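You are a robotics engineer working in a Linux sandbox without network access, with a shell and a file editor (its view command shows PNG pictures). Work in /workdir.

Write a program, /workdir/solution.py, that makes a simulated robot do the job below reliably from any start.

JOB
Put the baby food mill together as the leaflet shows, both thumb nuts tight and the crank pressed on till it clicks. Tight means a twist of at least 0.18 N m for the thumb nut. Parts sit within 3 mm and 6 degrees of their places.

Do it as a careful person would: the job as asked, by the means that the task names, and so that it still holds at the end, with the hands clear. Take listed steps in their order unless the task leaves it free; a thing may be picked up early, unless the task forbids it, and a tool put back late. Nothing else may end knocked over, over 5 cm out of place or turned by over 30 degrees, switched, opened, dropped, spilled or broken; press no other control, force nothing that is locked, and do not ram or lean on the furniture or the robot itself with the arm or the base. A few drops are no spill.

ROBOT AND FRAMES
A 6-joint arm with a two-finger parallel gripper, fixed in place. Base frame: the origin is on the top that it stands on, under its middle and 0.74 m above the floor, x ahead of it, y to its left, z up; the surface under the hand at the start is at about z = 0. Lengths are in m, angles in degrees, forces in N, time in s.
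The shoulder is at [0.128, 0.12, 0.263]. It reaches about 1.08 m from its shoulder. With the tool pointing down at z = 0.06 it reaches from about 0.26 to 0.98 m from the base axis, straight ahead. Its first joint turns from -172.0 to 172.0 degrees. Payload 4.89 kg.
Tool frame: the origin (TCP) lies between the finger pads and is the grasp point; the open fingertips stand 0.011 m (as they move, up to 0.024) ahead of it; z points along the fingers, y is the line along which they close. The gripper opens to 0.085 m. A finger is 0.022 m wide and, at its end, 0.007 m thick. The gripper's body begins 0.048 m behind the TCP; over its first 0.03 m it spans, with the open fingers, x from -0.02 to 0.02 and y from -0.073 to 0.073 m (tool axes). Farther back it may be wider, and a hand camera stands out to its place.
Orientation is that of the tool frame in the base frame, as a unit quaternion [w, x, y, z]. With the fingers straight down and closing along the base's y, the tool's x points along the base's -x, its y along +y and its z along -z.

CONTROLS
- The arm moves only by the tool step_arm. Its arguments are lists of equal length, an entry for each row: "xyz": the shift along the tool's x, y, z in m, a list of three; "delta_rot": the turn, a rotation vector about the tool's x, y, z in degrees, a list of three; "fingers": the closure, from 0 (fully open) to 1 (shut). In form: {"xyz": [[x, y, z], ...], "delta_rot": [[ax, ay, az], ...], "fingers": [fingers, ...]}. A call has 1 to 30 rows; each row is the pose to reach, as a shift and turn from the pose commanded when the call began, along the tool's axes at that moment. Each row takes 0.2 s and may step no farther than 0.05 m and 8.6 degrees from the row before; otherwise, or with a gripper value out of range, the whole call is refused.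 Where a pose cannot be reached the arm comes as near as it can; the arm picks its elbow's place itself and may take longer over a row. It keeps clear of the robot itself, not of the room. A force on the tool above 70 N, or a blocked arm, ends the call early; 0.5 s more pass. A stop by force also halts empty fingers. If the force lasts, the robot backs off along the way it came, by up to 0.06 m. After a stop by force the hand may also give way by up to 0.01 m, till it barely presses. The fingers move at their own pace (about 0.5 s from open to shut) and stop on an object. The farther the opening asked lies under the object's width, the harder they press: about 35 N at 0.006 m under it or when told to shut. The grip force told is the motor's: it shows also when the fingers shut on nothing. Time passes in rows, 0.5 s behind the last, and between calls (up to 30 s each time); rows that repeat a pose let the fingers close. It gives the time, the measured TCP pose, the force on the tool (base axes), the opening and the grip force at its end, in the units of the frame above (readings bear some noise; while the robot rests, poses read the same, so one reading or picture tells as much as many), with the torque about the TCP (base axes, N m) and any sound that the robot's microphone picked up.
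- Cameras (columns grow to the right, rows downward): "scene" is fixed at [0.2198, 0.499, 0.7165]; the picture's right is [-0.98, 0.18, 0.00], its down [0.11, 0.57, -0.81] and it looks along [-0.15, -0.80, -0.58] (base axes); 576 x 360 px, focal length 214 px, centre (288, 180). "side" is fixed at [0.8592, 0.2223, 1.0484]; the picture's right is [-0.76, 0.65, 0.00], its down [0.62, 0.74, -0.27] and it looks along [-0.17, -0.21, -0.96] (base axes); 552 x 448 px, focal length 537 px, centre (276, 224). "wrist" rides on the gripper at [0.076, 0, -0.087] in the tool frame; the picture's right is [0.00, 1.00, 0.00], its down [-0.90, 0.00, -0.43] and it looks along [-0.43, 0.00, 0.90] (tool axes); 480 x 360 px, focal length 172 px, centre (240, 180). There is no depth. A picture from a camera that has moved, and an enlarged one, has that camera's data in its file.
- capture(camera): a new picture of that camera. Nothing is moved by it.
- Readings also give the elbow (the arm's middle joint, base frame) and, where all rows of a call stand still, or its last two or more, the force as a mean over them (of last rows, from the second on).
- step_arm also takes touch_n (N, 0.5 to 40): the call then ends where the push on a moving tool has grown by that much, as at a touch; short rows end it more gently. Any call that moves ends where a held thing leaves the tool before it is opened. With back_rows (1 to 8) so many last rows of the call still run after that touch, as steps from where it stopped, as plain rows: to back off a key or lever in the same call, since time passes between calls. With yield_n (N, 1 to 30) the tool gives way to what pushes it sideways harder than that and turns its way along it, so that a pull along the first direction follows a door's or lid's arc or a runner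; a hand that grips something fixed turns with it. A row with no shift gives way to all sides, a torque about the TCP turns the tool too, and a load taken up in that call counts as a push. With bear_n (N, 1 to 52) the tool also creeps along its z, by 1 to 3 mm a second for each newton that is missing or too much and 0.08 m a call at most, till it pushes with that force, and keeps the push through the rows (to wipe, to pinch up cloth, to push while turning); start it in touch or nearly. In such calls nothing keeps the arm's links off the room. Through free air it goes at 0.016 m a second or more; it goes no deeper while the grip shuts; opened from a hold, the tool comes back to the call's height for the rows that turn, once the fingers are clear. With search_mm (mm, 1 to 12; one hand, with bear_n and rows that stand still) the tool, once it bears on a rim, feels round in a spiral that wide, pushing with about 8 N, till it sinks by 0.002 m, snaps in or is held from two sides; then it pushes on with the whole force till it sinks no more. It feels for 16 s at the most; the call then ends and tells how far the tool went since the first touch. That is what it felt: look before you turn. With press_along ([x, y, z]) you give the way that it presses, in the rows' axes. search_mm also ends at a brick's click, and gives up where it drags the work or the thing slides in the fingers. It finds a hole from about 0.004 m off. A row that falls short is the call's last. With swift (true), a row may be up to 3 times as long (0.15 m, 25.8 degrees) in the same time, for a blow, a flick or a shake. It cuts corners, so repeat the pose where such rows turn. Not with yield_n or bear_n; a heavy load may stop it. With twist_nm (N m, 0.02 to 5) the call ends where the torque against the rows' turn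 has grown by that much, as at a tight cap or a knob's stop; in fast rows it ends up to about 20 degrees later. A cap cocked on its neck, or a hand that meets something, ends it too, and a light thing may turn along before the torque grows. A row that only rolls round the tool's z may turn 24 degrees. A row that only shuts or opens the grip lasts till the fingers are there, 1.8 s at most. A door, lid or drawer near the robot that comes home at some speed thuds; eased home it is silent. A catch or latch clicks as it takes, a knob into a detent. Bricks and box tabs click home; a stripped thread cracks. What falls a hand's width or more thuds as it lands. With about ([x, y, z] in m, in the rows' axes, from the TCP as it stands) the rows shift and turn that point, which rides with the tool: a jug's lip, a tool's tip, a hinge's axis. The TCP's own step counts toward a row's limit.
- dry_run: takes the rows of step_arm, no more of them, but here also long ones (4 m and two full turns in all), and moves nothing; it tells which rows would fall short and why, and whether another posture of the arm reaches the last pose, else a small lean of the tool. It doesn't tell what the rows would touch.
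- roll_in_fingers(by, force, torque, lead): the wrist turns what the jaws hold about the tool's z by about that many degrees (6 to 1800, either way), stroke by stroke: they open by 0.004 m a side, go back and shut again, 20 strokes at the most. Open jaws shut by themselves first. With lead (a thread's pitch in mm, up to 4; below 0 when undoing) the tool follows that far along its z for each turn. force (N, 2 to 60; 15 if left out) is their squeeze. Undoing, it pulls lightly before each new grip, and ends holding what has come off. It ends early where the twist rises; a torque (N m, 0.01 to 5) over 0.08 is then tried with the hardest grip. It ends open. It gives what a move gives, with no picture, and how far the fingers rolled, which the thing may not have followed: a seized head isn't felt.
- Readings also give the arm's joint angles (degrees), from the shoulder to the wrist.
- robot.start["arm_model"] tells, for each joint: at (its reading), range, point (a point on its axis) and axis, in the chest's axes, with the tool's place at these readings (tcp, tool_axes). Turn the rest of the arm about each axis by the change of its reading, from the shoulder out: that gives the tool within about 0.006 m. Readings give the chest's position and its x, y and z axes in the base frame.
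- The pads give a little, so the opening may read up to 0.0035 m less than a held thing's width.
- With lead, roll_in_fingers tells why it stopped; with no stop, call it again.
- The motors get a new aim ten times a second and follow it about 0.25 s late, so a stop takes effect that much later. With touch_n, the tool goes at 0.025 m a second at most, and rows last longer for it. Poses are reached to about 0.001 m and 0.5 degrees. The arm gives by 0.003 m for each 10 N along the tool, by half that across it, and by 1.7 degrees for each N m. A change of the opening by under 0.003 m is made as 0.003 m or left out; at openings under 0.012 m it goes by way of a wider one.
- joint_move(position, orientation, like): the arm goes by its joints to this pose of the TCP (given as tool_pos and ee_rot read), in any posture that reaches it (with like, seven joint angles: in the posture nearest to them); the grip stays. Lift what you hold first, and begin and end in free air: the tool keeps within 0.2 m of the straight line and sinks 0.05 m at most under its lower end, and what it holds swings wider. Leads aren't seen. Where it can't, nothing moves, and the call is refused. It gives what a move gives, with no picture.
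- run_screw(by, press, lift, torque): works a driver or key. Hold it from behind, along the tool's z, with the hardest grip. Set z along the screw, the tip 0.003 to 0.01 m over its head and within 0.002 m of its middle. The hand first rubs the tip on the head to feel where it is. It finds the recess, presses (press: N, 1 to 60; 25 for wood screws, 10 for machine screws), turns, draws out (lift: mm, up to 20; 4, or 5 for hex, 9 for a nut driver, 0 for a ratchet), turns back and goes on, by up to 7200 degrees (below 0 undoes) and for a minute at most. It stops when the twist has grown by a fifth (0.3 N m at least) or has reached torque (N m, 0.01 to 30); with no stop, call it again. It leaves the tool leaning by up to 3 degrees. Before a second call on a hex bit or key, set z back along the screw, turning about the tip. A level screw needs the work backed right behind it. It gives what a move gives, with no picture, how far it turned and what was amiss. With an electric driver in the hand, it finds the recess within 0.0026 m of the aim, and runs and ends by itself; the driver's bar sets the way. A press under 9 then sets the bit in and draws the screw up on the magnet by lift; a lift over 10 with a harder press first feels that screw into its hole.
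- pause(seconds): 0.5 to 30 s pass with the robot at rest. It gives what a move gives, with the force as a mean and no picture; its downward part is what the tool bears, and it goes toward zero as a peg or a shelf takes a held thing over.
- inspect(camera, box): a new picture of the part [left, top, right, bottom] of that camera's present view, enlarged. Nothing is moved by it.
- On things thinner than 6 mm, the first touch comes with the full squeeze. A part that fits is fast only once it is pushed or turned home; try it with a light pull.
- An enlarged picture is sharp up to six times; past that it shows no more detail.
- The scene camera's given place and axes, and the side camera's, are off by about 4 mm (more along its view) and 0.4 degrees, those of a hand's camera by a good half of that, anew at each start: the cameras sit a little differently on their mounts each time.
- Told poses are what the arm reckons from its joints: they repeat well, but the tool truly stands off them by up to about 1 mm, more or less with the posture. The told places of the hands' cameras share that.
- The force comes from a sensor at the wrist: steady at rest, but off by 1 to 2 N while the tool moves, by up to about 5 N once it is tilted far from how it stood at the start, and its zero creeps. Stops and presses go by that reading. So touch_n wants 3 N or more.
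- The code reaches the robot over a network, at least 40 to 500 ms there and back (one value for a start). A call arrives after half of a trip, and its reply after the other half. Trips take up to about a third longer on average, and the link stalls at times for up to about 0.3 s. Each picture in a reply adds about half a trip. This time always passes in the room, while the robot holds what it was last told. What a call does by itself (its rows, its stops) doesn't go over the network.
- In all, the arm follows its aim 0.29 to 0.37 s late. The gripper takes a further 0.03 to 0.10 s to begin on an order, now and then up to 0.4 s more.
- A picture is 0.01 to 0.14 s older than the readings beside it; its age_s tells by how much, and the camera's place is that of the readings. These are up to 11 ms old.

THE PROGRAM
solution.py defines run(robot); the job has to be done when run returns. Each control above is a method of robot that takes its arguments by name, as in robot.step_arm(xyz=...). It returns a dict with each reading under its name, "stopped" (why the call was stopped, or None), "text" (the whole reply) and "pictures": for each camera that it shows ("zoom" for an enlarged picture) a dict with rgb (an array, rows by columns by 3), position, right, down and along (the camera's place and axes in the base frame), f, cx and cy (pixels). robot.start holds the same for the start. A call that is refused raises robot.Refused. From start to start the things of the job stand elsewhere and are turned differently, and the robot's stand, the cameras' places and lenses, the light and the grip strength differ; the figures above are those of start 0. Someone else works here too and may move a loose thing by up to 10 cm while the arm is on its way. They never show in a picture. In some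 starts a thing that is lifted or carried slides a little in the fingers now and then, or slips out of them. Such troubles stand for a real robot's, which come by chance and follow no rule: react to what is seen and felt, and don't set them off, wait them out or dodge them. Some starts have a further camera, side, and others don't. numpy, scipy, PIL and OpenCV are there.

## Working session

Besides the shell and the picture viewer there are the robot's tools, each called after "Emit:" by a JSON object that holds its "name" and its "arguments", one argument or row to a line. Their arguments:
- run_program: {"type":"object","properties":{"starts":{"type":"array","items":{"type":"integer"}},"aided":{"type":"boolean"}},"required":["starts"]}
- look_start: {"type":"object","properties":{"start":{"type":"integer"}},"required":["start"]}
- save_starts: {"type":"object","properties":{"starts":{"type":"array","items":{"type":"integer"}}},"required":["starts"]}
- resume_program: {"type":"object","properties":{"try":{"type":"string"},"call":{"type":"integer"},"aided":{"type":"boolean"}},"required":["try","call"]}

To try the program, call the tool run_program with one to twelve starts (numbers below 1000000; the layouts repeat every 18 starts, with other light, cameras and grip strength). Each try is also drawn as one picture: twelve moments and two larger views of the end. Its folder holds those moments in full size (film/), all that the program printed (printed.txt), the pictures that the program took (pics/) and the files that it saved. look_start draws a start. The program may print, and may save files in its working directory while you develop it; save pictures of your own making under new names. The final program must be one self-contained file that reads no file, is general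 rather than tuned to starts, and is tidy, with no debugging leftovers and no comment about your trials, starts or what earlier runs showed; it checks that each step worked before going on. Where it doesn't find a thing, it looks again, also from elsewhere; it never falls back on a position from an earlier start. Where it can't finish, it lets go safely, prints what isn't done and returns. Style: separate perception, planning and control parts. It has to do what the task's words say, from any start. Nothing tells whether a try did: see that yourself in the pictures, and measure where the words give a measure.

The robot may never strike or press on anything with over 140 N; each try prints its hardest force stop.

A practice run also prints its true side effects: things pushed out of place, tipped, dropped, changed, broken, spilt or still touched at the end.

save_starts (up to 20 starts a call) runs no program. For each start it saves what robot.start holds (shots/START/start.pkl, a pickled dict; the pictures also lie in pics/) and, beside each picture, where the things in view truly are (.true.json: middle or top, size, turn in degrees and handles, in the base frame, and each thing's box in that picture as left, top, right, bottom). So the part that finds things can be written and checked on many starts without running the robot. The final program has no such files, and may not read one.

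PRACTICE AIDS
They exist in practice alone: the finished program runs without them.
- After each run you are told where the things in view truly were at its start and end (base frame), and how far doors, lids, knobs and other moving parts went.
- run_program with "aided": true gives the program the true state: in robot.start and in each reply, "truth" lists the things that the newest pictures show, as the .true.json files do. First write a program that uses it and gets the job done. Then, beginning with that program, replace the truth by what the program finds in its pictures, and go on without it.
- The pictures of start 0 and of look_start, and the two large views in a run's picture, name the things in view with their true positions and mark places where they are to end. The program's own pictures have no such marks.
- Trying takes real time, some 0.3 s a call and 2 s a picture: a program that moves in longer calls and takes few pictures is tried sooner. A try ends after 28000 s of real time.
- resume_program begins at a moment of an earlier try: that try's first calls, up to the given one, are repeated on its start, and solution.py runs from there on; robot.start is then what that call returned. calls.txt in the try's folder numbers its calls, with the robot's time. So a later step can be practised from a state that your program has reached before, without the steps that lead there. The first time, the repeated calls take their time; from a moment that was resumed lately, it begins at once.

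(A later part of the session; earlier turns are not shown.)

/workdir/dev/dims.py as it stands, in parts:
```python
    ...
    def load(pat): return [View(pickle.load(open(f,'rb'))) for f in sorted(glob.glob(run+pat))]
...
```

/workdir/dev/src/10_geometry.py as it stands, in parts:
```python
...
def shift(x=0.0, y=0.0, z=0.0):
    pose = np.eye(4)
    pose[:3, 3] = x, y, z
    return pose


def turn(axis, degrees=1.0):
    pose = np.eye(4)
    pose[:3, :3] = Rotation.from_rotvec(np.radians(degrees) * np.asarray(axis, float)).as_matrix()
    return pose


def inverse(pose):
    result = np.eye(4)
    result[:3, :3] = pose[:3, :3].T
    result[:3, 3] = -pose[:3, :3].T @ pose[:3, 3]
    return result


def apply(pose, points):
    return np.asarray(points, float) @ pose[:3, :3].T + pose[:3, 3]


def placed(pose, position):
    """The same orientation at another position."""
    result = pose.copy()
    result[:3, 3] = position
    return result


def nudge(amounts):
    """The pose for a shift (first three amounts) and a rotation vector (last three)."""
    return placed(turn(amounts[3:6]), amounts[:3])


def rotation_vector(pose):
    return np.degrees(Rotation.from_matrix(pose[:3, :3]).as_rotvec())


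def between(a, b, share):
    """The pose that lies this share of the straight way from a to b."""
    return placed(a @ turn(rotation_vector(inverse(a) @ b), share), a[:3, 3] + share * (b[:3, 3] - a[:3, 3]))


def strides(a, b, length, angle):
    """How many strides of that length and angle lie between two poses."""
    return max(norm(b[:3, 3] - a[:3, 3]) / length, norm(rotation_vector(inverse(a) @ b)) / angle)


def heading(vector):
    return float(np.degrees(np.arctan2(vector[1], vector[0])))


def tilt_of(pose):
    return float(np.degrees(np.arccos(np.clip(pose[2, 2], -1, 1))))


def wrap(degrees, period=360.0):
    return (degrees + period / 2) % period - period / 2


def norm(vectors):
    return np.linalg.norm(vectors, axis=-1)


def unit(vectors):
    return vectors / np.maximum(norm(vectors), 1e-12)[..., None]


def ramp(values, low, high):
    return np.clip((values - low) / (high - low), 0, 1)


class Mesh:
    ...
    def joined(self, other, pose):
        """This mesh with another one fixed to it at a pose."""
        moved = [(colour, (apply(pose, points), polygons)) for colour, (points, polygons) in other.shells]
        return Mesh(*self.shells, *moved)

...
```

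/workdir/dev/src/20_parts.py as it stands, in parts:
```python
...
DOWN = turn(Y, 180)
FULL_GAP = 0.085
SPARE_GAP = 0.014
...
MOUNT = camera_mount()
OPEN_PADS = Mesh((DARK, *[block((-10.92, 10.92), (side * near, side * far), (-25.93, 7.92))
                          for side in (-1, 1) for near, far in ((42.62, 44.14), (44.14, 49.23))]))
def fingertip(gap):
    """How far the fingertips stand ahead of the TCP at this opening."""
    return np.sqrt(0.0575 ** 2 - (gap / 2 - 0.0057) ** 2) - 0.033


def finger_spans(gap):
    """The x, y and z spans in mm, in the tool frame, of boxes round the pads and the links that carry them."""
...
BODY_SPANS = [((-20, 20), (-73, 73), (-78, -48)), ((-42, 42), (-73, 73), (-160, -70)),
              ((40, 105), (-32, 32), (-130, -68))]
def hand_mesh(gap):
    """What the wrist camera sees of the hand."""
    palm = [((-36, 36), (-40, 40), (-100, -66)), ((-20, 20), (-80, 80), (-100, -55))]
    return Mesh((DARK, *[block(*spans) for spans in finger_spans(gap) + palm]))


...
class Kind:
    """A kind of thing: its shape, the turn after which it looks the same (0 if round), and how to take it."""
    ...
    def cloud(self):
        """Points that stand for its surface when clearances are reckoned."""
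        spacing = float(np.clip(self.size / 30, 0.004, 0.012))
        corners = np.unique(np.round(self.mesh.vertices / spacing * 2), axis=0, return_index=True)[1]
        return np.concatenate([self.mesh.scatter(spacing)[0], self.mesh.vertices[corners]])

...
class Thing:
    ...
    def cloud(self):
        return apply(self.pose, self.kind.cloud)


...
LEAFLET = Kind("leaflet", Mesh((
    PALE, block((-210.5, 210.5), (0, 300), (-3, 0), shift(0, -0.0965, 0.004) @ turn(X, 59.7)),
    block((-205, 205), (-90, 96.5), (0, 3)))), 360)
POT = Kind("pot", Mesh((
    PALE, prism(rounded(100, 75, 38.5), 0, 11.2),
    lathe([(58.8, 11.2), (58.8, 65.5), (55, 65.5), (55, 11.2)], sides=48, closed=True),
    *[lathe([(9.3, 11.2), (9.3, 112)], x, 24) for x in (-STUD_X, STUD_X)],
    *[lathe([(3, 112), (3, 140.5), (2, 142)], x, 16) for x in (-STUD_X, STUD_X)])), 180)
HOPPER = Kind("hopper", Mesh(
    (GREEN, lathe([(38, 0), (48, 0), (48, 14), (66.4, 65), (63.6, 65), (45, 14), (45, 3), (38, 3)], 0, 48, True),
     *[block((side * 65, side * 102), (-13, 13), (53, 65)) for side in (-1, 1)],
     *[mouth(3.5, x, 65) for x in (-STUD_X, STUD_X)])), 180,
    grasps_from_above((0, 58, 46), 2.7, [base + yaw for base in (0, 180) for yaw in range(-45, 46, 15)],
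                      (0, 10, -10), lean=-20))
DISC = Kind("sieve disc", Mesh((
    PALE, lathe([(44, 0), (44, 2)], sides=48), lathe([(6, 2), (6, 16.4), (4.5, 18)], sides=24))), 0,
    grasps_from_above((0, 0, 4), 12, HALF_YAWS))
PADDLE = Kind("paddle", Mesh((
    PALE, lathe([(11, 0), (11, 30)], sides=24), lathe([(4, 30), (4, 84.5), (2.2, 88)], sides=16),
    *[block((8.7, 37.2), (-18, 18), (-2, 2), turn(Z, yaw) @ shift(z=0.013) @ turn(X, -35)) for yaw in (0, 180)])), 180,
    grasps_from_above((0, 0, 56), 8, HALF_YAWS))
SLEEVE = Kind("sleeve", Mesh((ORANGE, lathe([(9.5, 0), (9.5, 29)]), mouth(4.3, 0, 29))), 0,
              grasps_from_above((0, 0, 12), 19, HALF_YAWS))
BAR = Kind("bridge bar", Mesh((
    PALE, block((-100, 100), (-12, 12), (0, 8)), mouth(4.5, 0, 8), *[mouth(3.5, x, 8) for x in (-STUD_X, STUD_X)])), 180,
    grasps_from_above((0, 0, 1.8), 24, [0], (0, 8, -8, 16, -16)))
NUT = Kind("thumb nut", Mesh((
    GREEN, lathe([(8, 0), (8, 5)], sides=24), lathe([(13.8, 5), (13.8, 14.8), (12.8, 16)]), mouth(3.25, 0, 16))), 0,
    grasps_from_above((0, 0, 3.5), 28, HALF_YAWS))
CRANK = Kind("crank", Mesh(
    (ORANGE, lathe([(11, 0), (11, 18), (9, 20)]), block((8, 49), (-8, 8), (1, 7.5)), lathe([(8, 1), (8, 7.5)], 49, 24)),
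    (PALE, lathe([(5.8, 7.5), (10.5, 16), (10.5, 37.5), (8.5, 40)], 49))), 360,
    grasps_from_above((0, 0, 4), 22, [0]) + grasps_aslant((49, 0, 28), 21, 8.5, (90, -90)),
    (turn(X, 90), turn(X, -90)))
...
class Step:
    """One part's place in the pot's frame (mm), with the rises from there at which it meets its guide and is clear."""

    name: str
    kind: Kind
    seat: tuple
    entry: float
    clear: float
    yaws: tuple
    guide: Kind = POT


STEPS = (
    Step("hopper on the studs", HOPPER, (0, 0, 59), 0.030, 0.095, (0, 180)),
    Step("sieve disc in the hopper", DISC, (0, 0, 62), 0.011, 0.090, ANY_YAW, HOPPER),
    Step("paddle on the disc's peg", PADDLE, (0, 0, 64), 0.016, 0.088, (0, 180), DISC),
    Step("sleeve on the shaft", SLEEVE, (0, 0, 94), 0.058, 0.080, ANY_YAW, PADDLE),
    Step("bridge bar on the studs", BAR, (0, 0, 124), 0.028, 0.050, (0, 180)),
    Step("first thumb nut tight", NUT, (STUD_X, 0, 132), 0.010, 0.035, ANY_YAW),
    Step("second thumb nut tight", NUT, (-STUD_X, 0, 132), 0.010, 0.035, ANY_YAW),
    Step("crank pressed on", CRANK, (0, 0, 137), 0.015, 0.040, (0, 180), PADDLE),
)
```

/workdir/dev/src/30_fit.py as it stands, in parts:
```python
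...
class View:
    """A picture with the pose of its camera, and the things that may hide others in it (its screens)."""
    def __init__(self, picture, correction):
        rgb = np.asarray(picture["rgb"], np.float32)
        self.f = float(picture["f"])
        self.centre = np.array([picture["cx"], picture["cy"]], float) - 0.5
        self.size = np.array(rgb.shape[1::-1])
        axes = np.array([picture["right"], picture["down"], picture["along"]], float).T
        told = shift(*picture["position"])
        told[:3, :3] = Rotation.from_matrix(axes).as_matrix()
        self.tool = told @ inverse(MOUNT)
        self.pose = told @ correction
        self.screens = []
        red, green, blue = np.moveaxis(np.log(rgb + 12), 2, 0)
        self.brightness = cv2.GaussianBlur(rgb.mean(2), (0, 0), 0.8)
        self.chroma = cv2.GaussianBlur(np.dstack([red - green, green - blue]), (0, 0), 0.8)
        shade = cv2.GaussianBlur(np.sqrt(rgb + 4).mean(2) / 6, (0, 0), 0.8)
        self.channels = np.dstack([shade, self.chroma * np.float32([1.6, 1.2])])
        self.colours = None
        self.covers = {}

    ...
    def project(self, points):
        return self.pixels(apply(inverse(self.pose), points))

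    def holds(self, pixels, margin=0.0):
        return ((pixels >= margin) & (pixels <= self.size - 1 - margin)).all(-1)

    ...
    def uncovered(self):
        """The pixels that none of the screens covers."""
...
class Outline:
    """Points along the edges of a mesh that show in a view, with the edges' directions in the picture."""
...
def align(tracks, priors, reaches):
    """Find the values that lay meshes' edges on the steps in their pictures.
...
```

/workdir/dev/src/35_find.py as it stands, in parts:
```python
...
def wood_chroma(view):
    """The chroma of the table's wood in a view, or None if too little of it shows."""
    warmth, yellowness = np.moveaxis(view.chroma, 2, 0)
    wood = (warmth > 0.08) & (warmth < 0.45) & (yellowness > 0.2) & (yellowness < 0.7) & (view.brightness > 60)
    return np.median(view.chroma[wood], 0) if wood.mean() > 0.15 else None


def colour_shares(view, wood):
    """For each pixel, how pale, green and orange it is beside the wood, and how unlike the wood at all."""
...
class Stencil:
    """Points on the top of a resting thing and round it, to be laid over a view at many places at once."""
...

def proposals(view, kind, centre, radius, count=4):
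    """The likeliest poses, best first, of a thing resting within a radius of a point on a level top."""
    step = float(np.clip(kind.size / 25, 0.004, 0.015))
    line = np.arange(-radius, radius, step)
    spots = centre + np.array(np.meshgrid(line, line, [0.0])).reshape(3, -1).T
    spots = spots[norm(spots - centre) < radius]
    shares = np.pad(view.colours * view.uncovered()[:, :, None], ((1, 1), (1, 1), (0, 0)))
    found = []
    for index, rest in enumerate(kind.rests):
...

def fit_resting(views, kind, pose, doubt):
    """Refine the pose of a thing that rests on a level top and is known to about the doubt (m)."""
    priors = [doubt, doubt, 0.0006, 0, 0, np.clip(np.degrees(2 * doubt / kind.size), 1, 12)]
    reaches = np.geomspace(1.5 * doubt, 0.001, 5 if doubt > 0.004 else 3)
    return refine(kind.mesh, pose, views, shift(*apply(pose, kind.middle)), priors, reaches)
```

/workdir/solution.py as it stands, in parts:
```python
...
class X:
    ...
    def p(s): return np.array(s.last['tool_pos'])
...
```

View /workdir/dev/a.png

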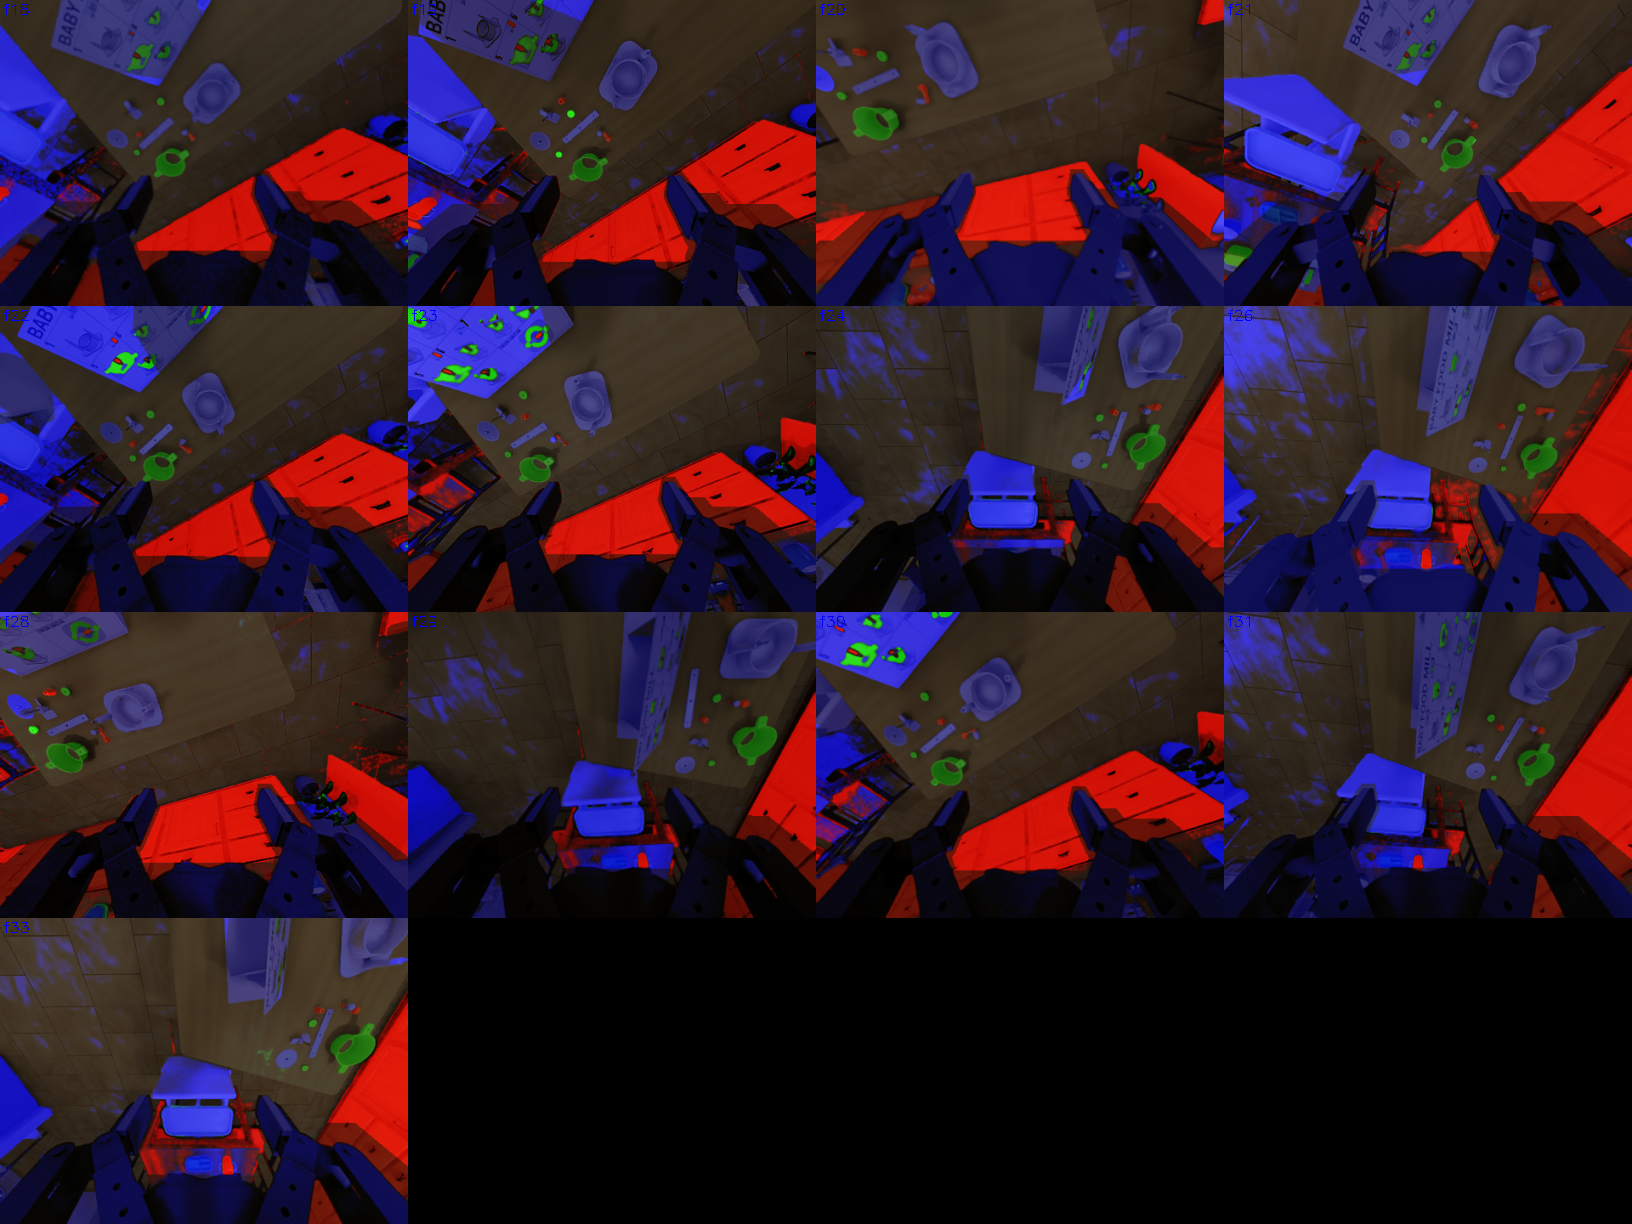

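```bash
cd /workdir/dev; python - <<'E'
s=open('src/35_find.py').read()
a=s.index('def proposals('); b=s.index('def fit_resting')
s=s[:a]+'''def coloured_spots(view, stencil, spots):
    """Those spots at which the view shows the stencil's colours, with plain table near enough."""
    pixels = view.project(spots + [0, 0, np.median(stencil.points[:, 2])])
    inside = view.holds(pixels)
    spots, (columns, rows) = spots[inside], pixels[inside].astype(int).T
    scale = view.f / norm(spots - view.pose[:3, 3])
    coloured = (view.colours[:, :, np.unique(stencil.colours)].max(2) > 0.4) & view.uncovered()
    to_colour, to_table = (cv2.distanceTransform(np.uint8(~mask), cv2.DIST_L2, 3)[rows, columns]
                           for mask in (coloured, view.colours[:, :, 3] < 0.4))
    return spots[(to_colour < norm(stencil.points[:, :2]).min() * scale + 3)
                 & (to_table < 1.5 * norm(stencil.around[:, :2]).min() * scale + 3)]


def proposals(view, kind, centre, radius, count=4):
    """The likeliest poses, best first, of a thing resting within a radius of a point on a level top."""
    line = np.arange(-radius, radius, np.clip(kind.size / 25, 0.004, 0.015))
    grid = centre + np.array(np.meshgrid(line, line, [0.0])).reshape(3, -1).T
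    grid = grid[norm(grid - centre) < radius]
    shares = np.pad(view.colours * view.uncovered()[:, :, None], ((1, 1), (1, 1), (0, 0)))
    found = []
    for index, rest in enumerate(kind.rests):
        stencil = Stencil(kind, rest)
        spots = coloured_spots(view, stencil, grid)
        period = 360 if index else kind.period
        yaws = np.arange(0, period or 1, 6 if kind.size > 0.1 else 15)
        scores = np.array([stencil.scores(view, shares, spots, yaw) for yaw in yaws])
        for _ in range(count):
            if not scores.size or scores.max() < 0.15:
                break
            turned, spot = np.unravel_index(scores.argmax(), scores.shape)
            found.append(shift(*spots[spot]) @ turn(Z, yaws[turned]) @ rest)
            alike = np.abs(wrap(yaws - yaws[turned], period or 360)) < 35
            scores[np.ix_(alike, norm(spots - spots[spot]) < max(0.012, kind.size / 5))] = -1
    scored = [(*likeness(view, kind, pose), pose) for pose in found]
    scored = [(score, pose) for score, shown, pose in scored if score > 0.25 and shown > 0.35]
    return [pose for _, pose in sorted(scored, key=lambda pair: -pair[0])[:count]]


'''+s[b:]
open('src/35_find.py','w').write(s)
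E
cat > src/40_eyes.py <<'E'

# =====================================================================================
# Perception: what is known of the things, kept up to date with the wrist camera
# =====================================================================================


class Eyes:
    """Takes the pictures. Knows the things on the table, the mill among them, and the part in the fingers."""

    def __init__(self, robot, arm):
        self.robot, self.arm = robot, arm
        self.correction = np.eye(4)
        self.wood = np.array([0.22, 0.35])
        self.things = []
        self.held = None

    def look(self, points=None, margin=0.01):
        """A view of all that the camera sees, or an enlarged one round some points."""
        box = None if points is None else self.box_round(points, margin)
        if box is None:
            view = View(self.robot.capture(camera="wrist")["pictures"]["wrist"], self.correction)
            wood = wood_chroma(view)
            self.wood = self.wood if wood is None else wood
        else:
            view = View(self.robot.inspect(camera="wrist", box=box)["pictures"]["zoom"], self.correction)
        view.colours = colour_shares(view, self.wood)
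        view.hand = hand_mesh(self.arm.gap)
        return view

    def box_round(self, points, margin):
        """The part of the whole picture that holds the points, or None if that is nearly all of it."""
        whole = View(self.robot.start["pictures"]["wrist"], np.eye(4))
        seen = apply(inverse(self.arm.tool @ MOUNT @ self.correction), points)
        pixels = np.clip(whole.pixels(seen), 0, whole.size)
        share = ((np.ptp(pixels, axis=0) + 2 * margin * whole.f / np.median(norm(seen))) / whole.size).max()
        if share > 0.9:
            return None
        size = whole.size * max(share, 1 / 6)
        corner = np.clip((pixels.min(0) + pixels.max(0) - size) / 2, 0, whole.size - size)
        return [int(value) for value in np.round([*corner, *(corner + size)])]

    def screen(self, views, subject=None):
        """Set all that is known, but for the subject, as the views' screens."""
        for view in views:
            view.screens = [(view.hand, view.tool)]
            view.screens += [(thing.kind.mesh, thing.pose) for thing in self.things if thing is not subject]
            if self.held not in (None, subject):
                view.screens.append((self.held.kind.mesh, view.tool @ self.held.pose))
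        return views

    def calibrate(self):
        """Find how the camera sits on its mount from the open finger pads; tells whether they were seen well."""
        view = self.look(apply(self.arm.tool, OPEN_PADS.vertices), 0.006)
        fit = align([(OPEN_PADS, view, lambda values: inverse(MOUNT @ nudge(values)))],
                    [0.002, 0.002, 0.003, 0.15, 0.15, 0.15], [0.006, 0.003, 0.0015, 0.0008, 0.0005])
        self.correction = nudge(fit.values)
        return fit.support > 0.6

    def identify(self, kind, pose, doubt, subject=None):
        """The pose of a resting thing if an enlarged view bears out a guess at it, else None."""
        view, = self.screen([self.look(apply(pose, kind.cloud), doubt + 0.008)], subject)
        pose, fit = fit_resting([view], kind, pose, doubt)
        score, shown = likeness(view, kind, pose)
        return pose if score > 0.55 and fit.support > 0.55 and shown > (0.6 if kind is LEAFLET else 0.4) else None

    def confirm(self, thing, doubt=0.005):
        """Refine a thing's pose; tells whether it is still where it was thought to be."""
        pose = self.identify(thing.kind, thing.pose, doubt, thing)
        if pose is not None:
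            thing.pose = pose
        return pose is not None

    def discover(self, view, kind, centre, radius):
        """Search a view for a thing not yet known, and add it to the things; returns it or None."""
        for guess in proposals(self.screen([view])[0], kind, centre, radius, 3):
            pose = self.identify(kind, guess, max(0.006, kind.size / 25))
            if pose is not None:
                self.things.append(Thing(kind, pose))
                return self.things[-1]
        return None

    def vanished(self, view):
        """The known things whose places a view shows to be without them."""
        def gone(thing):
            score, shown = likeness(self.screen([view], thing)[0], thing.kind, thing.pose)
            return shown > 0.6 and score < 0.3

        return [thing for thing in self.things if gone(thing)]

    def fit_mill(self, views, mill, pivot):
        """Refine the mill's pose, most truly at a point of it; tells whether it is where it was thought to be."""
        level = shift(*mill.pose[:3, 3]) @ turn(Z, heading(mill.pose[:3, 0]))
        pose, fit = refine(mill.kind.mesh, level, self.screen(views, mill), level @ shift(*pivot),
                           [0.003, 0.003, 0.001, 0.2, 0.2, 1.0], [0.005, 0.003, 0.0015, 0.001])
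        if fit.support > 0.5:
            mill.pose = pose
        return fit.support > 0.5

    def fit_held(self, views):
        """Refine the held part's pose in the tool frame; tells whether it was made out."""
        tool, mesh = views[0].tool, self.held.kind.mesh
        for view in self.screen(views, self.held):
            view.screens = view.screens[:1]
        pads = tool @ shift(z=fingertip(self.arm.gap) - 0.008)
        pose, fit = refine(mesh, tool @ self.held.pose, views, pads,
                           [0.002, 0.0006, 0.0015, 1, 3, 1.5], [0.004, 0.002, 0.001, 0.0007])
        if fit.support > 0.5:
            self.held.pose = inverse(tool) @ pose
        return fit.support > 0.5

    def fit_seated(self, views, mill, kind, seat):
        """The pose in the mill's frame of a part that should be at a seat, or None if it is not made out there."""
        part = Thing(kind, mill.pose @ seat)
        self.things.append(part)
        steady = self.fit_mill(views, mill, seat[:3, 3])
        pose, fit = refine(kind.mesh, part.pose, self.screen(views, part), part.pose,
                           [0.001, 0.001, 0.002, 1, 1, 4], [0.004, 0.002, 0.001, 0.0007])
        self.things.remove(part)
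        return inverse(mill.pose) @ pose if steady and fit.support > 0.5 else None
E
cat > src/50_plan.py <<'E'

# =====================================================================================
# Planning: postures, clearances, paths and grasps
# =====================================================================================

BACK_OFF = 0.06
LIFT = 0.035


class Mishap(Exception):
    """Something went wrong that another attempt may mend."""


@dataclass
class Posture:
    stretch: float
    roll: float
    swerve: float
    limbs: list


class Linkage:
    """The arm's links, for the posture (elbow up) in which it holds the tool at a pose."""

    FULL_STRETCH = 0.985

    def __init__(self, start):
        model = start["arm_model"]
        base, shoulder, _, elbow, wrist, knuckle, flange = np.array(model["point"])
        side, link_axis, tool_axis = np.array(model["axis"])[[1, 5, 6]]
        self.base = base + start["chest position"]
        self.offsets = [(point - base) @ side for point in (shoulder, elbow, knuckle)]
        self.upper, self.fore = norm(np.cross([elbow - shoulder, wrist - elbow], side))
        self.link = abs((flange - knuckle) @ link_axis)
        self.hand = (model["tcp"] - knuckle) @ tool_axis

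    def posture(self, tool):
        along = tool[:3, 2]
        hub = tool[:3, 3] - self.hand * along
        x, y, _ = hub - self.base
        bearing = np.arctan2(y, x) - np.arcsin(min(1.0, self.offsets[2] / np.hypot(x, y)))
        out = np.array([np.cos(bearing), np.sin(bearing), 0])
        side = np.cross(Z, out)
        link = unit(np.cross(along, side))
        wrist = hub - self.link * link - self.offsets[2] * side
        span = norm(wrist - self.base)
        bend = np.arccos(np.clip((self.upper ** 2 + span ** 2 - self.fore ** 2) / (2 * self.upper * span), -1, 1))
        rise = np.arctan2(wrist[2] - self.base[2], (wrist - self.base) @ out) + bend
        elbow = self.base + self.upper * (np.cos(rise) * out + np.sin(rise) * Z)
        limbs = [(self.base + self.offsets[0] * side, elbow + self.offsets[0] * side, 0.056),
                 (elbow, elbow + self.offsets[0] * side, 0.075),
                 (elbow + self.offsets[1] * side, wrist + self.offsets[1] * side, 0.047),
                 (wrist - 0.01 * side, wrist + self.offsets[2] * side, 0.048),
                 (hub - (self.link + 0.02) * link, hub, 0.048),
                 (hub - 0.02 * along, hub + 0.11 * along, 0.048)]
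        roll = np.degrees(np.arctan2(np.cross(tool[:3, 0], link) @ along, -link @ tool[:3, 0]))
        return Posture(span / (self.upper + self.fore), roll, np.degrees(np.arcsin(abs(along @ side))), limbs)

    def within_reach(self, tool):
        """The pose, drawn in toward the base as far as the arm needs."""
        inward = shift(*unit((self.base - tool[:3, 3]) * [1, 1, 0]) * 0.004)
        for _ in range(150):
            if self.posture(tool).stretch <= self.FULL_STRETCH:
                break
            tool = inward @ tool
        return tool


class Planner:
    """Plans among the things as they stand now. Slack is the room to spare beyond each body's own margin."""

    def __init__(self, linkage, things):
        self.linkage, self.things = linkage, things
        self.points = np.concatenate([thing.cloud for thing in things] + [[[0, 0, -1.0]]])
        self.tree = cKDTree(self.points)
        self.costs = {}

    def slack(self, tool, gap, load=None):
        """The least slack of hand, arm and load to the things; -1 if any of them would be too near the table."""
        spans = np.array(finger_spans(gap) + BODY_SPANS) * MM
        margins = np.array([0.002] * 6 + [0.006] * 3)
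        centres, halves = spans.mean(2), np.ptp(spans, axis=2) / 2
        if (apply(tool, centres)[:, 2] - halves @ np.abs(tool[2, :3]) < margins - 0.0012).any():
            return -1.0
        local = apply(inverse(tool), self.points)
        local = local[norm(local - [0.01, 0, -0.06]) < 0.17]
        gaps = norm(np.maximum(np.abs(local[:, None] - centres) - halves, 0)) - margins
        least = gaps.min(initial=0.04)
        for a, b, radius in self.linkage.posture(tool).limbs:
            if min(a[2], b[2]) < radius + 0.015:
                return -1.0
            points = self.points[self.points[:, 2] > min(a[2], b[2]) - radius - 0.06] - a
            share = np.clip(points @ (b - a) / norm(b - a) ** 2, 0, 1)
            least = min(least, norm(points - share[:, None] * (b - a)).min(initial=1) - radius - 0.012)
        if load is not None:
            carried = apply(tool @ load.pose, load.kind.cloud[::2])
            least = min(least, self.tree.query(carried, distance_upper_bound=0.05)[0].min() - 0.003,
                        carried[:, 2].min())
        return float(least)

    def arch(self, start, goal, height):
        """Three runs of poses: up from the start to a height, across with the wrist unwinding, and down to the goal."""
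        def line(a, b):
            return [between(a, b, share) for share in np.linspace(0, 1, int(strides(a, b, 0.02, 6)) + 2)]

        tops = [self.linkage.within_reach(placed(pose, [*pose[:2, 3], max(height, pose[2, 3])])) for pose in (start, goal)]
        rolls = [self.linkage.posture(pose).roll for pose in tops]
        unrolled = [pose @ turn(Z, -roll) for pose, roll in zip(tops, rolls)]
        bearings = np.unwrap([heading(pose[:3, 3]) for pose in tops], period=360)
        ahead = [turn(Z, -bearing) @ pose for pose, bearing in zip(unrolled, bearings)]
        count = int(max(strides(*unrolled, 0.02, 6), abs(rolls[1] - rolls[0]) / 6)) + 2
        across = [turn(Z, np.interp(share, (0, 1), bearings)) @ between(*ahead, share)
                  @ turn(Z, np.interp(share, (0, 1), rolls)) for share in np.linspace(0, 1, count)]
        return [[self.linkage.within_reach(pose) for pose in run] for run in (line(start, tops[0]), across, line(tops[1], goal))]

    def path(self, start, goal, gap, load=None):
        """The lowest clear way between two poses of the tool."""
        floor = min(0.0, self.slack(start, gap, load), self.slack(goal, gap, load)) - 0.002
        best, best_slack = None, floor
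        for height in np.arange(min(start[2, 3], goal[2, 3], 0.5), 0.53, 0.03):
            up, across, down = self.arch(start, goal, height)
            if any(self.slack(pose, gap, load) < floor for pose in up + down):
                continue
            least = min(self.slack(pose, gap, load) for pose in across)
            if least > best_slack + 0.002:
                best, best_slack = up + across + down, least
            if least > 0.022:
                break
        if best is None:
            raise Mishap("no clear way for the arm")
        return best

    def cost(self, tool, width, rise):
        """How awkward it is to come to a grasp along the fingers and to lift from it; infinite if it can't be done."""
        key = np.round(tool[:3] * [50, 50, 50, 500]).astype(int).tobytes()
        if key not in self.costs:
            self.costs[key] = self.reckon_cost(tool, width, rise)
        return self.costs[key]

    def reckon_cost(self, tool, width, rise):
        poses = [tool, tool @ shift(z=-BACK_OFF / 2), tool @ shift(z=-BACK_OFF), shift(z=rise) @ tool]
        postures = [self.linkage.posture(pose) for pose in poses]
        stretch, roll = max(posture.stretch for posture in postures), abs(postures[0].roll)
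        if stretch > Linkage.FULL_STRETCH or roll > 165 or postures[0].swerve > 62 or tilt_of(tool) < 105:
            return np.inf
        least = 1.0
        for pose in poses:
            least = min(least, self.slack(pose, width + SPARE_GAP))
            if least < 0:
                return np.inf
        return 3 * ramp(-least, -0.012, 0) + 3 * ramp(stretch, 0.94, 0.985) + (roll / 110) ** 2

    def free_spot(self, kind, corners):
        """The clearest spot for setting a part down, between places that are known to be on the table."""
        spots = np.array([a + share * (b - a) for a, b in itertools.combinations(corners, 2)
                          for share in np.linspace(0, 1, 9)]) * [1, 1, 0]
        room = cKDTree(self.points * [1, 1, 0]).query(spots)[0] - kind.size / 2
        away = norm(spots - self.linkage.base * [1, 1, 0])
        return spots[np.argmax(np.minimum(room, 0.10) - 0.5 * np.maximum(away - 0.72, 0))]

    def transfer(self, thing, seats, step, corners):
        """The grasp with which to take a part next, and its goal: one of its seats, or a rest from which to regrasp."""
        grasps = thing.kind.grasps

        def costs_at(pose, rise=LIFT):
            return np.array([self.cost(pose @ grasp.tool, grasp.width, rise) for grasp in grasps])

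        own = np.array([grasp.cost for grasp in grasps])
        picking = costs_at(thing.pose) + own
        seating = np.array([costs_at(seat, step.clear) for seat in seats])
        seating[:, [tilt_of(grasp.tool) < 180 - step.lean for grasp in grasps]] = np.inf
        goals, onward = list(seats), seating
        if not np.isfinite(picking + seating).any():
            spot = self.free_spot(thing.kind, corners)
            rests = [shift(*spot) @ turn(Z, yaw) @ rest for rest in thing.kind.rests for yaw in range(0, 360, 30)]
            resting = np.array([costs_at(rest) for rest in rests])
            goals += rests
            for _ in range(3):
                leaving = (resting + own + onward.min(0)).min(1)
                onward = np.concatenate([seating, resting + leaving[:, None] + 6])
        total = picking + onward
        if not np.isfinite(total).any():
            raise Mishap(f"no way to take the {thing.kind.name}")
        goal, grasp = np.unravel_index(total.argmin(), total.shape)
        return grasps[grasp], goals[goal], goal < len(seats)

    def vantage(self, point, distance, yaw=0.0, tilt=5.0):
        """A pose of the tool from which the camera has a point in the clear part of its picture."""
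        tool = turn(Z, heading(point) + yaw) @ turn(Y, tilt) @ DOWN
        sight = apply(tool @ MOUNT, distance * unit(np.array([0, -0.2, 1])))
        return self.linkage.within_reach(placed(tool, point - sight))
E
cat > src/60_arm.py <<'E'

# =====================================================================================
# Control: moving the arm and the fingers
# =====================================================================================

MOST_ROWS = 30


class Arm:
    """Sends rows of poses. Rows count from the commanded pose, so that is tracked beside the measured one."""

    def __init__(self, robot):
        self.robot = robot
        self.closure = 0.0
        self.read(robot.start)

    def read(self, reply, aim=None):
        w, x, y, z = reply["ee_rot"]
        self.tool = shift(*reply["tool_pos"])
        self.tool[:3, :3] = Rotation.from_quat([x, y, z, w]).as_matrix()
        self.gap = float(np.clip(reply["finger_gap"], 0, FULL_GAP))
        self.force, self.moment = np.array(reply["contact_force"]), np.array(reply["moment"])
        self.stopped, self.text = reply["stopped"], reply["text"]
        self.aim = self.tool if aim is None or self.stopped else between(aim, self.tool, 0.25)

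    def send(self, poses, **options):
        """Go through poses a row each; tells whether all of them were gone through."""
        for first in range(0, len(poses), MOST_ROWS):
            batch = poses[first:first + MOST_ROWS]
            rows = [inverse(self.aim) @ pose for pose in batch]
            self.read(self.robot.step_arm(xyz=[row[:3, 3].tolist() for row in rows],
                                          delta_rot=[rotation_vector(row).tolist() for row in rows],
                                          fingers=[self.closure] * len(rows), **options), batch[-1])
            if self.stopped:
                return False
        return True

    def follow(self, path, stride=0.04):
        """Go along a path through free air, easing in and out."""
        path = [self.aim, *path]
        marks = np.cumsum([0] + [strides(a, b, stride, 7) + 1e-6 for a, b in zip(path, path[1:])])
        count = int(marks[-1]) + 4 if marks[-1] > 1 else 2
        paces = np.minimum(np.minimum(np.arange(1, count + 1), np.arange(count, 0, -1) - 0.5) / 3, 1)
        places = np.interp(np.cumsum(paces) / paces.sum() * marks[-1], marks, np.arange(len(path)))
        rows = [between(path[int(place)], path[min(int(place) + 1, len(path) - 1)], place % 1) for place in places]
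        if not self.send(rows + rows[-1:]):
            raise Mishap(f"a move ended early: {self.stopped}")

    def feel(self, goal, touch, edges=(0.0,)):
        """Go straight to a pose until a touch, slowest near the edges (distances before the goal); tells what is left."""
        start = self.aim
        length = left = max(norm(goal[:3, 3] - start[:3, 3]), 1e-4)
        rows = []
        while left > 0:
            left -= np.clip(0.5 * np.abs(left - np.array(edges)).min() - 0.001, 0.001, 0.005)
            rows.append(between(start, goal, min(1.0, 1 - left / length)))
        self.send(rows, touch_n=touch)
        return float((goal[:3, 3] - self.tool[:3, 3]) @ (goal[:3, 3] - start[:3, 3]) / length)

    def set_gap(self, gap):
        """Set the opening that the next rows carry."""
        self.closure = float(np.clip(1 - gap / FULL_GAP, 0, 1))

    def grip(self, gap):
        """Open or shut the fingers on the spot."""
        self.set_gap(gap)
        self.send([self.aim])
E
cat > src/70_job.py <<'E'

# =====================================================================================
# The job
# =====================================================================================

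LOOSE_KINDS = (HOPPER, DISC, BAR, CRANK, PADDLE, SLEEVE, NUT, NUT)


class Job:
    def __init__(self, robot):
        self.arm = Arm(robot)
        self.eyes = Eyes(robot, self.arm)
        self.linkage = Linkage(robot.start)
        self.mill = None
        self.seated = {POT: np.eye(4)}
        self.corners = []

    def planner(self, but=None):
        return Planner(self.linkage, [thing for thing in self.eyes.things if thing is not but])

    def travel(self, goal):
        gap = max(self.arm.gap, FULL_GAP * (1 - self.arm.closure))
        self.arm.follow(self.planner().path(self.arm.aim, goal, gap, self.eyes.held))

    def survey(self):
        self.arm.follow([placed(self.arm.aim, [*self.arm.aim[:2, 3], 0.5])])
        bearing = heading(self.arm.aim[:3, 3])
        missing = [LEAFLET, POT]
        for i, offset in enumerate((0, -35, 35, -70, 70)):
            self.travel(turn(Z, bearing + offset) @ shift(0.55, 0, 0.6) @ turn(Y, 18) @ DOWN)
            view = self.eyes.look()
            if not i:
                self.eyes.calibrate()
                view = self.eyes.look()
            missing = [kind for kind in missing if not self.eyes.discover(view, kind, view.pose[:3, 3] * [1, 1, 0], 0.7)]
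            if not missing:
                break
        self.mill = next(thing for thing in self.eyes.things if thing.kind is POT)
        missing = list(LOOSE_KINDS)
        bearing = heading(self.mill.middle)
        for offset in (-20, 10, -45, 40):
            self.travel(turn(Z, bearing + offset) @ shift(0.76, 0, 0.38) @ DOWN)
            view = self.eyes.look()
            missing = [kind for kind in missing if not self.eyes.discover(view, kind, view.pose[:3, 3] * [1, 1, 0], 0.55)]
            if not missing:
                break
        self.corners = [thing.middle for thing in self.eyes.things if thing.kind is not LEAFLET]

    def seats(self, step):
        x, y, z = np.array(step.seat) * MM
        dx, dy, _ = self.seated[step.guide][:3, 3]
        return [shift(x + dx, y + dy, z) @ turn(Z, yaw) for yaw in step.yaws]

    def pick(self, thing, grasp):
        self.arm.set_gap(grasp.width + SPARE_GAP)
        self.travel(thing.pose @ grasp.tool @ shift(z=-BACK_OFF))
        if not self.eyes.confirm(thing):
            raise Mishap("not there")
        self.arm.follow([thing.pose @ grasp.tool @ shift(z=-0.035)])
        self.arm.feel(thing.pose @ grasp.tool, 5)
        self.eyes.confirm(thing, 0.002)
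        self.arm.grip(0)
        self.eyes.things.remove(thing)
        self.eyes.held = Thing(thing.kind, inverse(self.arm.tool) @ thing.pose)
        self.arm.follow([shift(z=LIFT) @ self.arm.aim], 0.015)

    def release(self, grasp):
        self.arm.grip(grasp.width + SPARE_GAP)
        self.eyes.held = None

    def over(self, seat, rise):
        return shift(z=rise) @ self.mill.pose @ seat @ inverse(self.eyes.held.pose)

    def sight(self, seat):
        held = self.eyes.held
        views = [self.eyes.look(self.mill.cloud), self.eyes.look(apply(self.arm.tool @ held.pose, held.kind.cloud))]
        if not self.eyes.fit_held(views):
            raise Mishap("held part not seen")
        if not self.eyes.fit_mill(views, self.mill, seat[:3, 3]):
            raise Mishap("mill not seen")

    def insert(self, step, seat):
        self.travel(self.over(seat, step.clear))
        self.sight(seat)
        self.arm.follow([self.over(seat, step.clear), self.over(seat, step.entry + 0.007)], 0.02)
        self.sight(seat)
        self.arm.follow([self.over(seat, step.entry + 0.004)])
        return self.arm.feel(self.over(seat, -0.004), 6, (0.005, step.entry + 0.003)) - 0.004

    def do(self, step):
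        thing = min((thing for thing in self.eyes.things if thing.kind is step.kind), key=lambda thing: norm(thing.middle))
        seats = [self.mill.pose @ seat for seat in self.seats(step)]
        grasp, goal, final = self.planner(thing).transfer(thing, seats, step, self.corners)
        if not final:
            raise Mishap("regrasp")
        seat = inverse(self.mill.pose) @ goal
        self.pick(thing, grasp)
        left = self.insert(step, seat)
        print(step.name, "left", left)
        if step.kind is NUT:
            self.arm.read(self.arm.robot.roll_in_fingers(by=1800, torque=0.25, lead=1.0))
            print(self.arm.text)
        if step.kind is CRANK:
            for force in (10, 20, 30, 45):
                self.arm.send([self.arm.aim] * 8, bear_n=force)
                print(self.arm.text)
        self.release(grasp)
        self.arm.follow([self.arm.aim @ shift(z=-BACK_OFF)], 0.02)
        views = [self.eyes.look(self.mill.cloud), self.eyes.look(apply(self.mill.pose @ seat, step.kind.cloud))]
        pose = self.eyes.fit_seated(views, self.mill, step.kind, seat)
        pose = seat if pose is None else shift(*pose[:2, 3], seat[2, 3]) @ turn(Z, heading(pose[:3, 0]))
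        self.seated[step.kind] = pose
        self.mill.kind = Kind("mill", self.mill.kind.mesh.joined(step.kind.mesh, pose), 360)


def run(robot):
    job = Job(robot)
    job.survey()
    for step in STEPS:
        job.do(step)
E
sed -i 's/    guide: Kind = POT/    guide: Kind = POT\n    lean: float = 30/; s/0.010, 0.035, ANY_YAW),/0.010, 0.035, ANY_YAW, lean=2),/; s/0.015, 0.040, (0, 180), PADDLE),/0.015, 0.040, (0, 180), PADDLE, 2),/' src/20_parts.py
sed -i 's/        self.colours = None$/        self.colours = self.hand = None/' src/30_fit.py
cat > footer.py <<'E'


# ---------------- development aids (not part of the final program) ----------------
import pickle as _pk, time as _tm, traceback as _tb, os as _os
_LOG = []; _N = [0]; _T = [0.0]; _CALLS = [0]
def _log(*a):
    with open('log.txt', 'a') as f: f.write('[%d %.0fs] ' % (_CALLS[0], _T[0]) + ' '.join(str(x) for x in a) + '\n')
def _p(T): return '(%.1f %.1f %.1f | yaw %.1f tilt %.1f)' % (*(T[:3, 3] * 1e3), heading(T[:3, 0]), tilt_of(T))
def _v(v): return '[' + ' '.join('%.2f' % x for x in np.array(v) * [1e3, 1e3, 1e3, 1, 1, 1]) + ']'
def _name(mesh):
    for k in (LEAFLET, POT, HOPPER, DISC, PADDLE, SLEEVE, BAR, NUT, CRANK):
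        if k.mesh is mesh: return k.name.split()[-1]
    return 'mill'
_refine = refine
def refine(mesh, pose, views, frame, priors, reaches):
    new, fit = _refine(mesh, pose, views, frame, priors, reaches)
    _N[0] += 1
    _log('  fit#%d' % _N[0], _name(mesh), _p(new), 'd', _v(fit.values), 'sd', _v(fit.spread), 'sup %.2f n %d' % (fit.support, fit.points))
    ims = []
    for v in views:
        im = v.bgr.copy()
        for q in Outline(mesh, inverse(v.pose) @ new, v, 700, 5).pixels: cv2.circle(im, tuple(np.round(q).astype(int)), 1, (255, 0, 0), -1)
        ims.append(im)
    _os.makedirs('fits', exist_ok=True); cv2.imwrite('fits/%03d_%s.jpg' % (_N[0], _name(mesh)), np.hstack(ims))
    return new, fit
_vinit = View.__init__
def _vi(self, picture, correction):
    _vinit(self, picture, correction); self.bgr = np.ascontiguousarray(np.asarray(picture['rgb'])[:, :, ::-1])
View.__init__ = _vi
def _wrap(cls, name, fmt):
    if not hasattr(cls, name): return
    old = getattr(cls, name)
    def new(self, *a, **k):
        t0 = _tm.process_time()
        try: r = old(self, *a, **k)
        except Mishap as e: _log('MISHAP in', name, e); raise
        msg = fmt(self, r, *a, **k)
        if msg: _log(name, msg, '(%.1fs cpu)' % (_tm.process_time() - t0))
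        return r
    setattr(cls, name, new)
_like = likeness
_LAST = [None]
def likeness(view, kind, pose):
    _LAST[0] = _like(view, kind, pose); return _LAST[0]
_wrap(Eyes, 'identify', lambda s, r, kind, *a, **k: '%s like %.2f shown %.2f %s' % (kind.name, *_LAST[0], 'ok' if r is not None else 'REJECTED'))
_wrap(Eyes, 'calibrate', lambda s, r: '%s %s' % (r, _v([*s.correction[:3, 3], *rotation_vector(s.correction)])))
_wrap(Eyes, 'vanished', lambda s, r, *a: r and str([t.kind.name for t in r]))
_wrap(Eyes, 'fit_seated', lambda s, r, *a, **k: 'NONE' if r is None else _p(r))
_wrap(Eyes, 'fit_held', lambda s, r, *a, **k: '%s %s' % (r, _p(s.held.pose)))
_wrap(Planner, 'transfer', lambda s, r, thing, *a: '%s pick %s roll %.0f str %.3f -> %s roll %.0f final %s' % (thing.kind.name, _p(thing.pose @ r[0].tool), s.linkage.posture(thing.pose @ r[0].tool).roll, s.linkage.posture(thing.pose @ r[0].tool).stretch, _p(r[1] @ r[0].tool), s.linkage.posture(r[1] @ r[0].tool).roll, r[2]))
_wrap(Planner, 'path', lambda s, r, start, goal, gap, load=None: 'top %.2f n %d slack %.3f' % (max(p[2, 3] for p in r), len(r), min(s.slack(p, gap, load) for p in r[::2])))
_wrap(Arm, 'feel', lambda s, r, *a, **k: 'left %.1f F %s %s' % (r * 1e3, s.force, (s.stopped or '')[:60]))
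_wrap(Arm, 'grip', lambda s, r, g: '%.1f -> %.1f F %s' % (g * 1e3, s.gap * 1e3, s.force))
class _Spy:
    def __init__(s, r): s._r = r
    def __getattr__(s, n):
        a = getattr(s._r, n)
        if n in ('start', 'Refused'): return a
        def call(**k):
            _CALLS[0] += 1
            r = a(**k); _T[0] = r.get('t', _T[0])
            _pk.dump((n, k, r), open('calls.pkl', 'ab'))
            extra = [l for l in r['text'].split('\n') if n not in ('capture', 'inspect') and l.split(':')[0] not in ('t', 'tool_pos', 'ee_rot', 'contact_force', 'mean force', 'moment', 'finger_gap', 'grip_force', 'joint angles', 'elbow', 'chest position', 'chest axes') and not l.startswith('joints allow') and 'changed by as much as was asked' not in l]
            if extra or n == 'roll_in_fingers' or 'bear_n' in k or 'twist_nm' in k: _log('  >>', n, {q: w for q, w in k.items() if q not in ('xyz', 'delta_rot', 'fingers')}, r['tool_pos'], 'gap', r['finger_gap'], 'F', r['contact_force'], 'M', r['moment'], ' / '.join(extra))
            return r
        return call
_print = print
def print(*a): _log('PRINT', *a); _print(*a)
_run = run
def run(robot):
    _pk.dump(robot.start, open('calls.pkl', 'wb'))
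    try: _run(_Spy(robot))
    except Exception: _log(_tb.format_exc()); _print(_tb.format_exc()[-600:])
    _log('END')
E
cat > build.sh <<'E'
cd /workdir/dev; if [ "$1" = final ]; then for f in src/*.py; do cat $f; [ $f != src/70_job.py ] && echo; done > ../solution.py; else cat src/*.py footer.py > ../solution.py; fi; python -m py_compile ../solution.py; rm -rf ../__pycache__
E
sh build.sh
```

```text
(no output)
```

Emit:
{"name": "run_program", "arguments": {
  "starts": [0]
}}

```text
start 0: the program ran to its end; ended at 74 s after 51 calls; force stops 0; side effects: mill sieve is still touched; picture: runs/008_start0/film.png
truly, at the start (base frame, m): food mill pot middle [0.627, 0.085, 0.071], turned 140.0 degrees; mill hopper middle [0.923, -0.068, 0.033], turned 134.0 degrees; sieve disc middle [0.847, -0.315, 0.009], turned -174.0 degrees; mill paddle middle [0.706, -0.223, 0.044], turned 37.0 degrees; pressure sleeve middle [0.81, -0.209, 0.015], turned 146.0 degrees; bridge bar middle [0.806, -0.141, 0.004], turned 135.0 degrees; thumb nut middle [0.664, -0.108, 0.008], turned 122.0 degrees; thumb nut middle [0.903, -0.233, 0.008], turned -45.0 degrees; mill crank middle [0.793, 0.006, 0.02], turned -137.0 degrees; food mill leaflet middle [0.383, -0.076, 0.133], turned 146.0 degrees
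truly, at the end (base frame, m): food mill pot middle [0.627, 0.085, 0.071], turned 140.0 degrees; mill hopper middle [0.628, 0.084, 0.122], turned 143.0 degrees; sieve disc middle [0.628, 0.085, 0.161], turned -139.0 degrees; mill paddle middle [0.706, -0.223, 0.044], turned 37.0 degrees; pressure sleeve middle [0.81, -0.209, 0.015], turned 146.0 degrees; bridge bar middle [0.806, -0.141, 0.004], turned 135.0 degrees; thumb nut middle [0.664, -0.108, 0.008], turned 122.0 degrees; thumb nut middle [0.903, -0.233, 0.008], turned -45.0 degrees; mill crank middle [0.793, 0.006, 0.02], turned -137.0 degrees; food mill leaflet middle [0.383, -0.076, 0.133], turned 146.0 degrees
hopper on the studs left 0.02924461902765262
Traceback (most recent call last):
  File "solution.py", line 1254, in run
    try: _run(_Spy(robot))
         ~~~~^^^^^^^^^^^^^
  File "solution.py", line 1182, in run
    job.do(step)
    ~~~~~~^^^^^^
  File "solution.py", line 1160, in do
    left = self.insert(step, seat)
  File "solution.py", line 1146, in insert
    self.sight(seat)
    ~~~~~~~~~~^^^^^^
  File "solution.py", line 1142, in sight
    raise Mishap("mill not seen")
<run_path>.Mishap: mill not seen
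```

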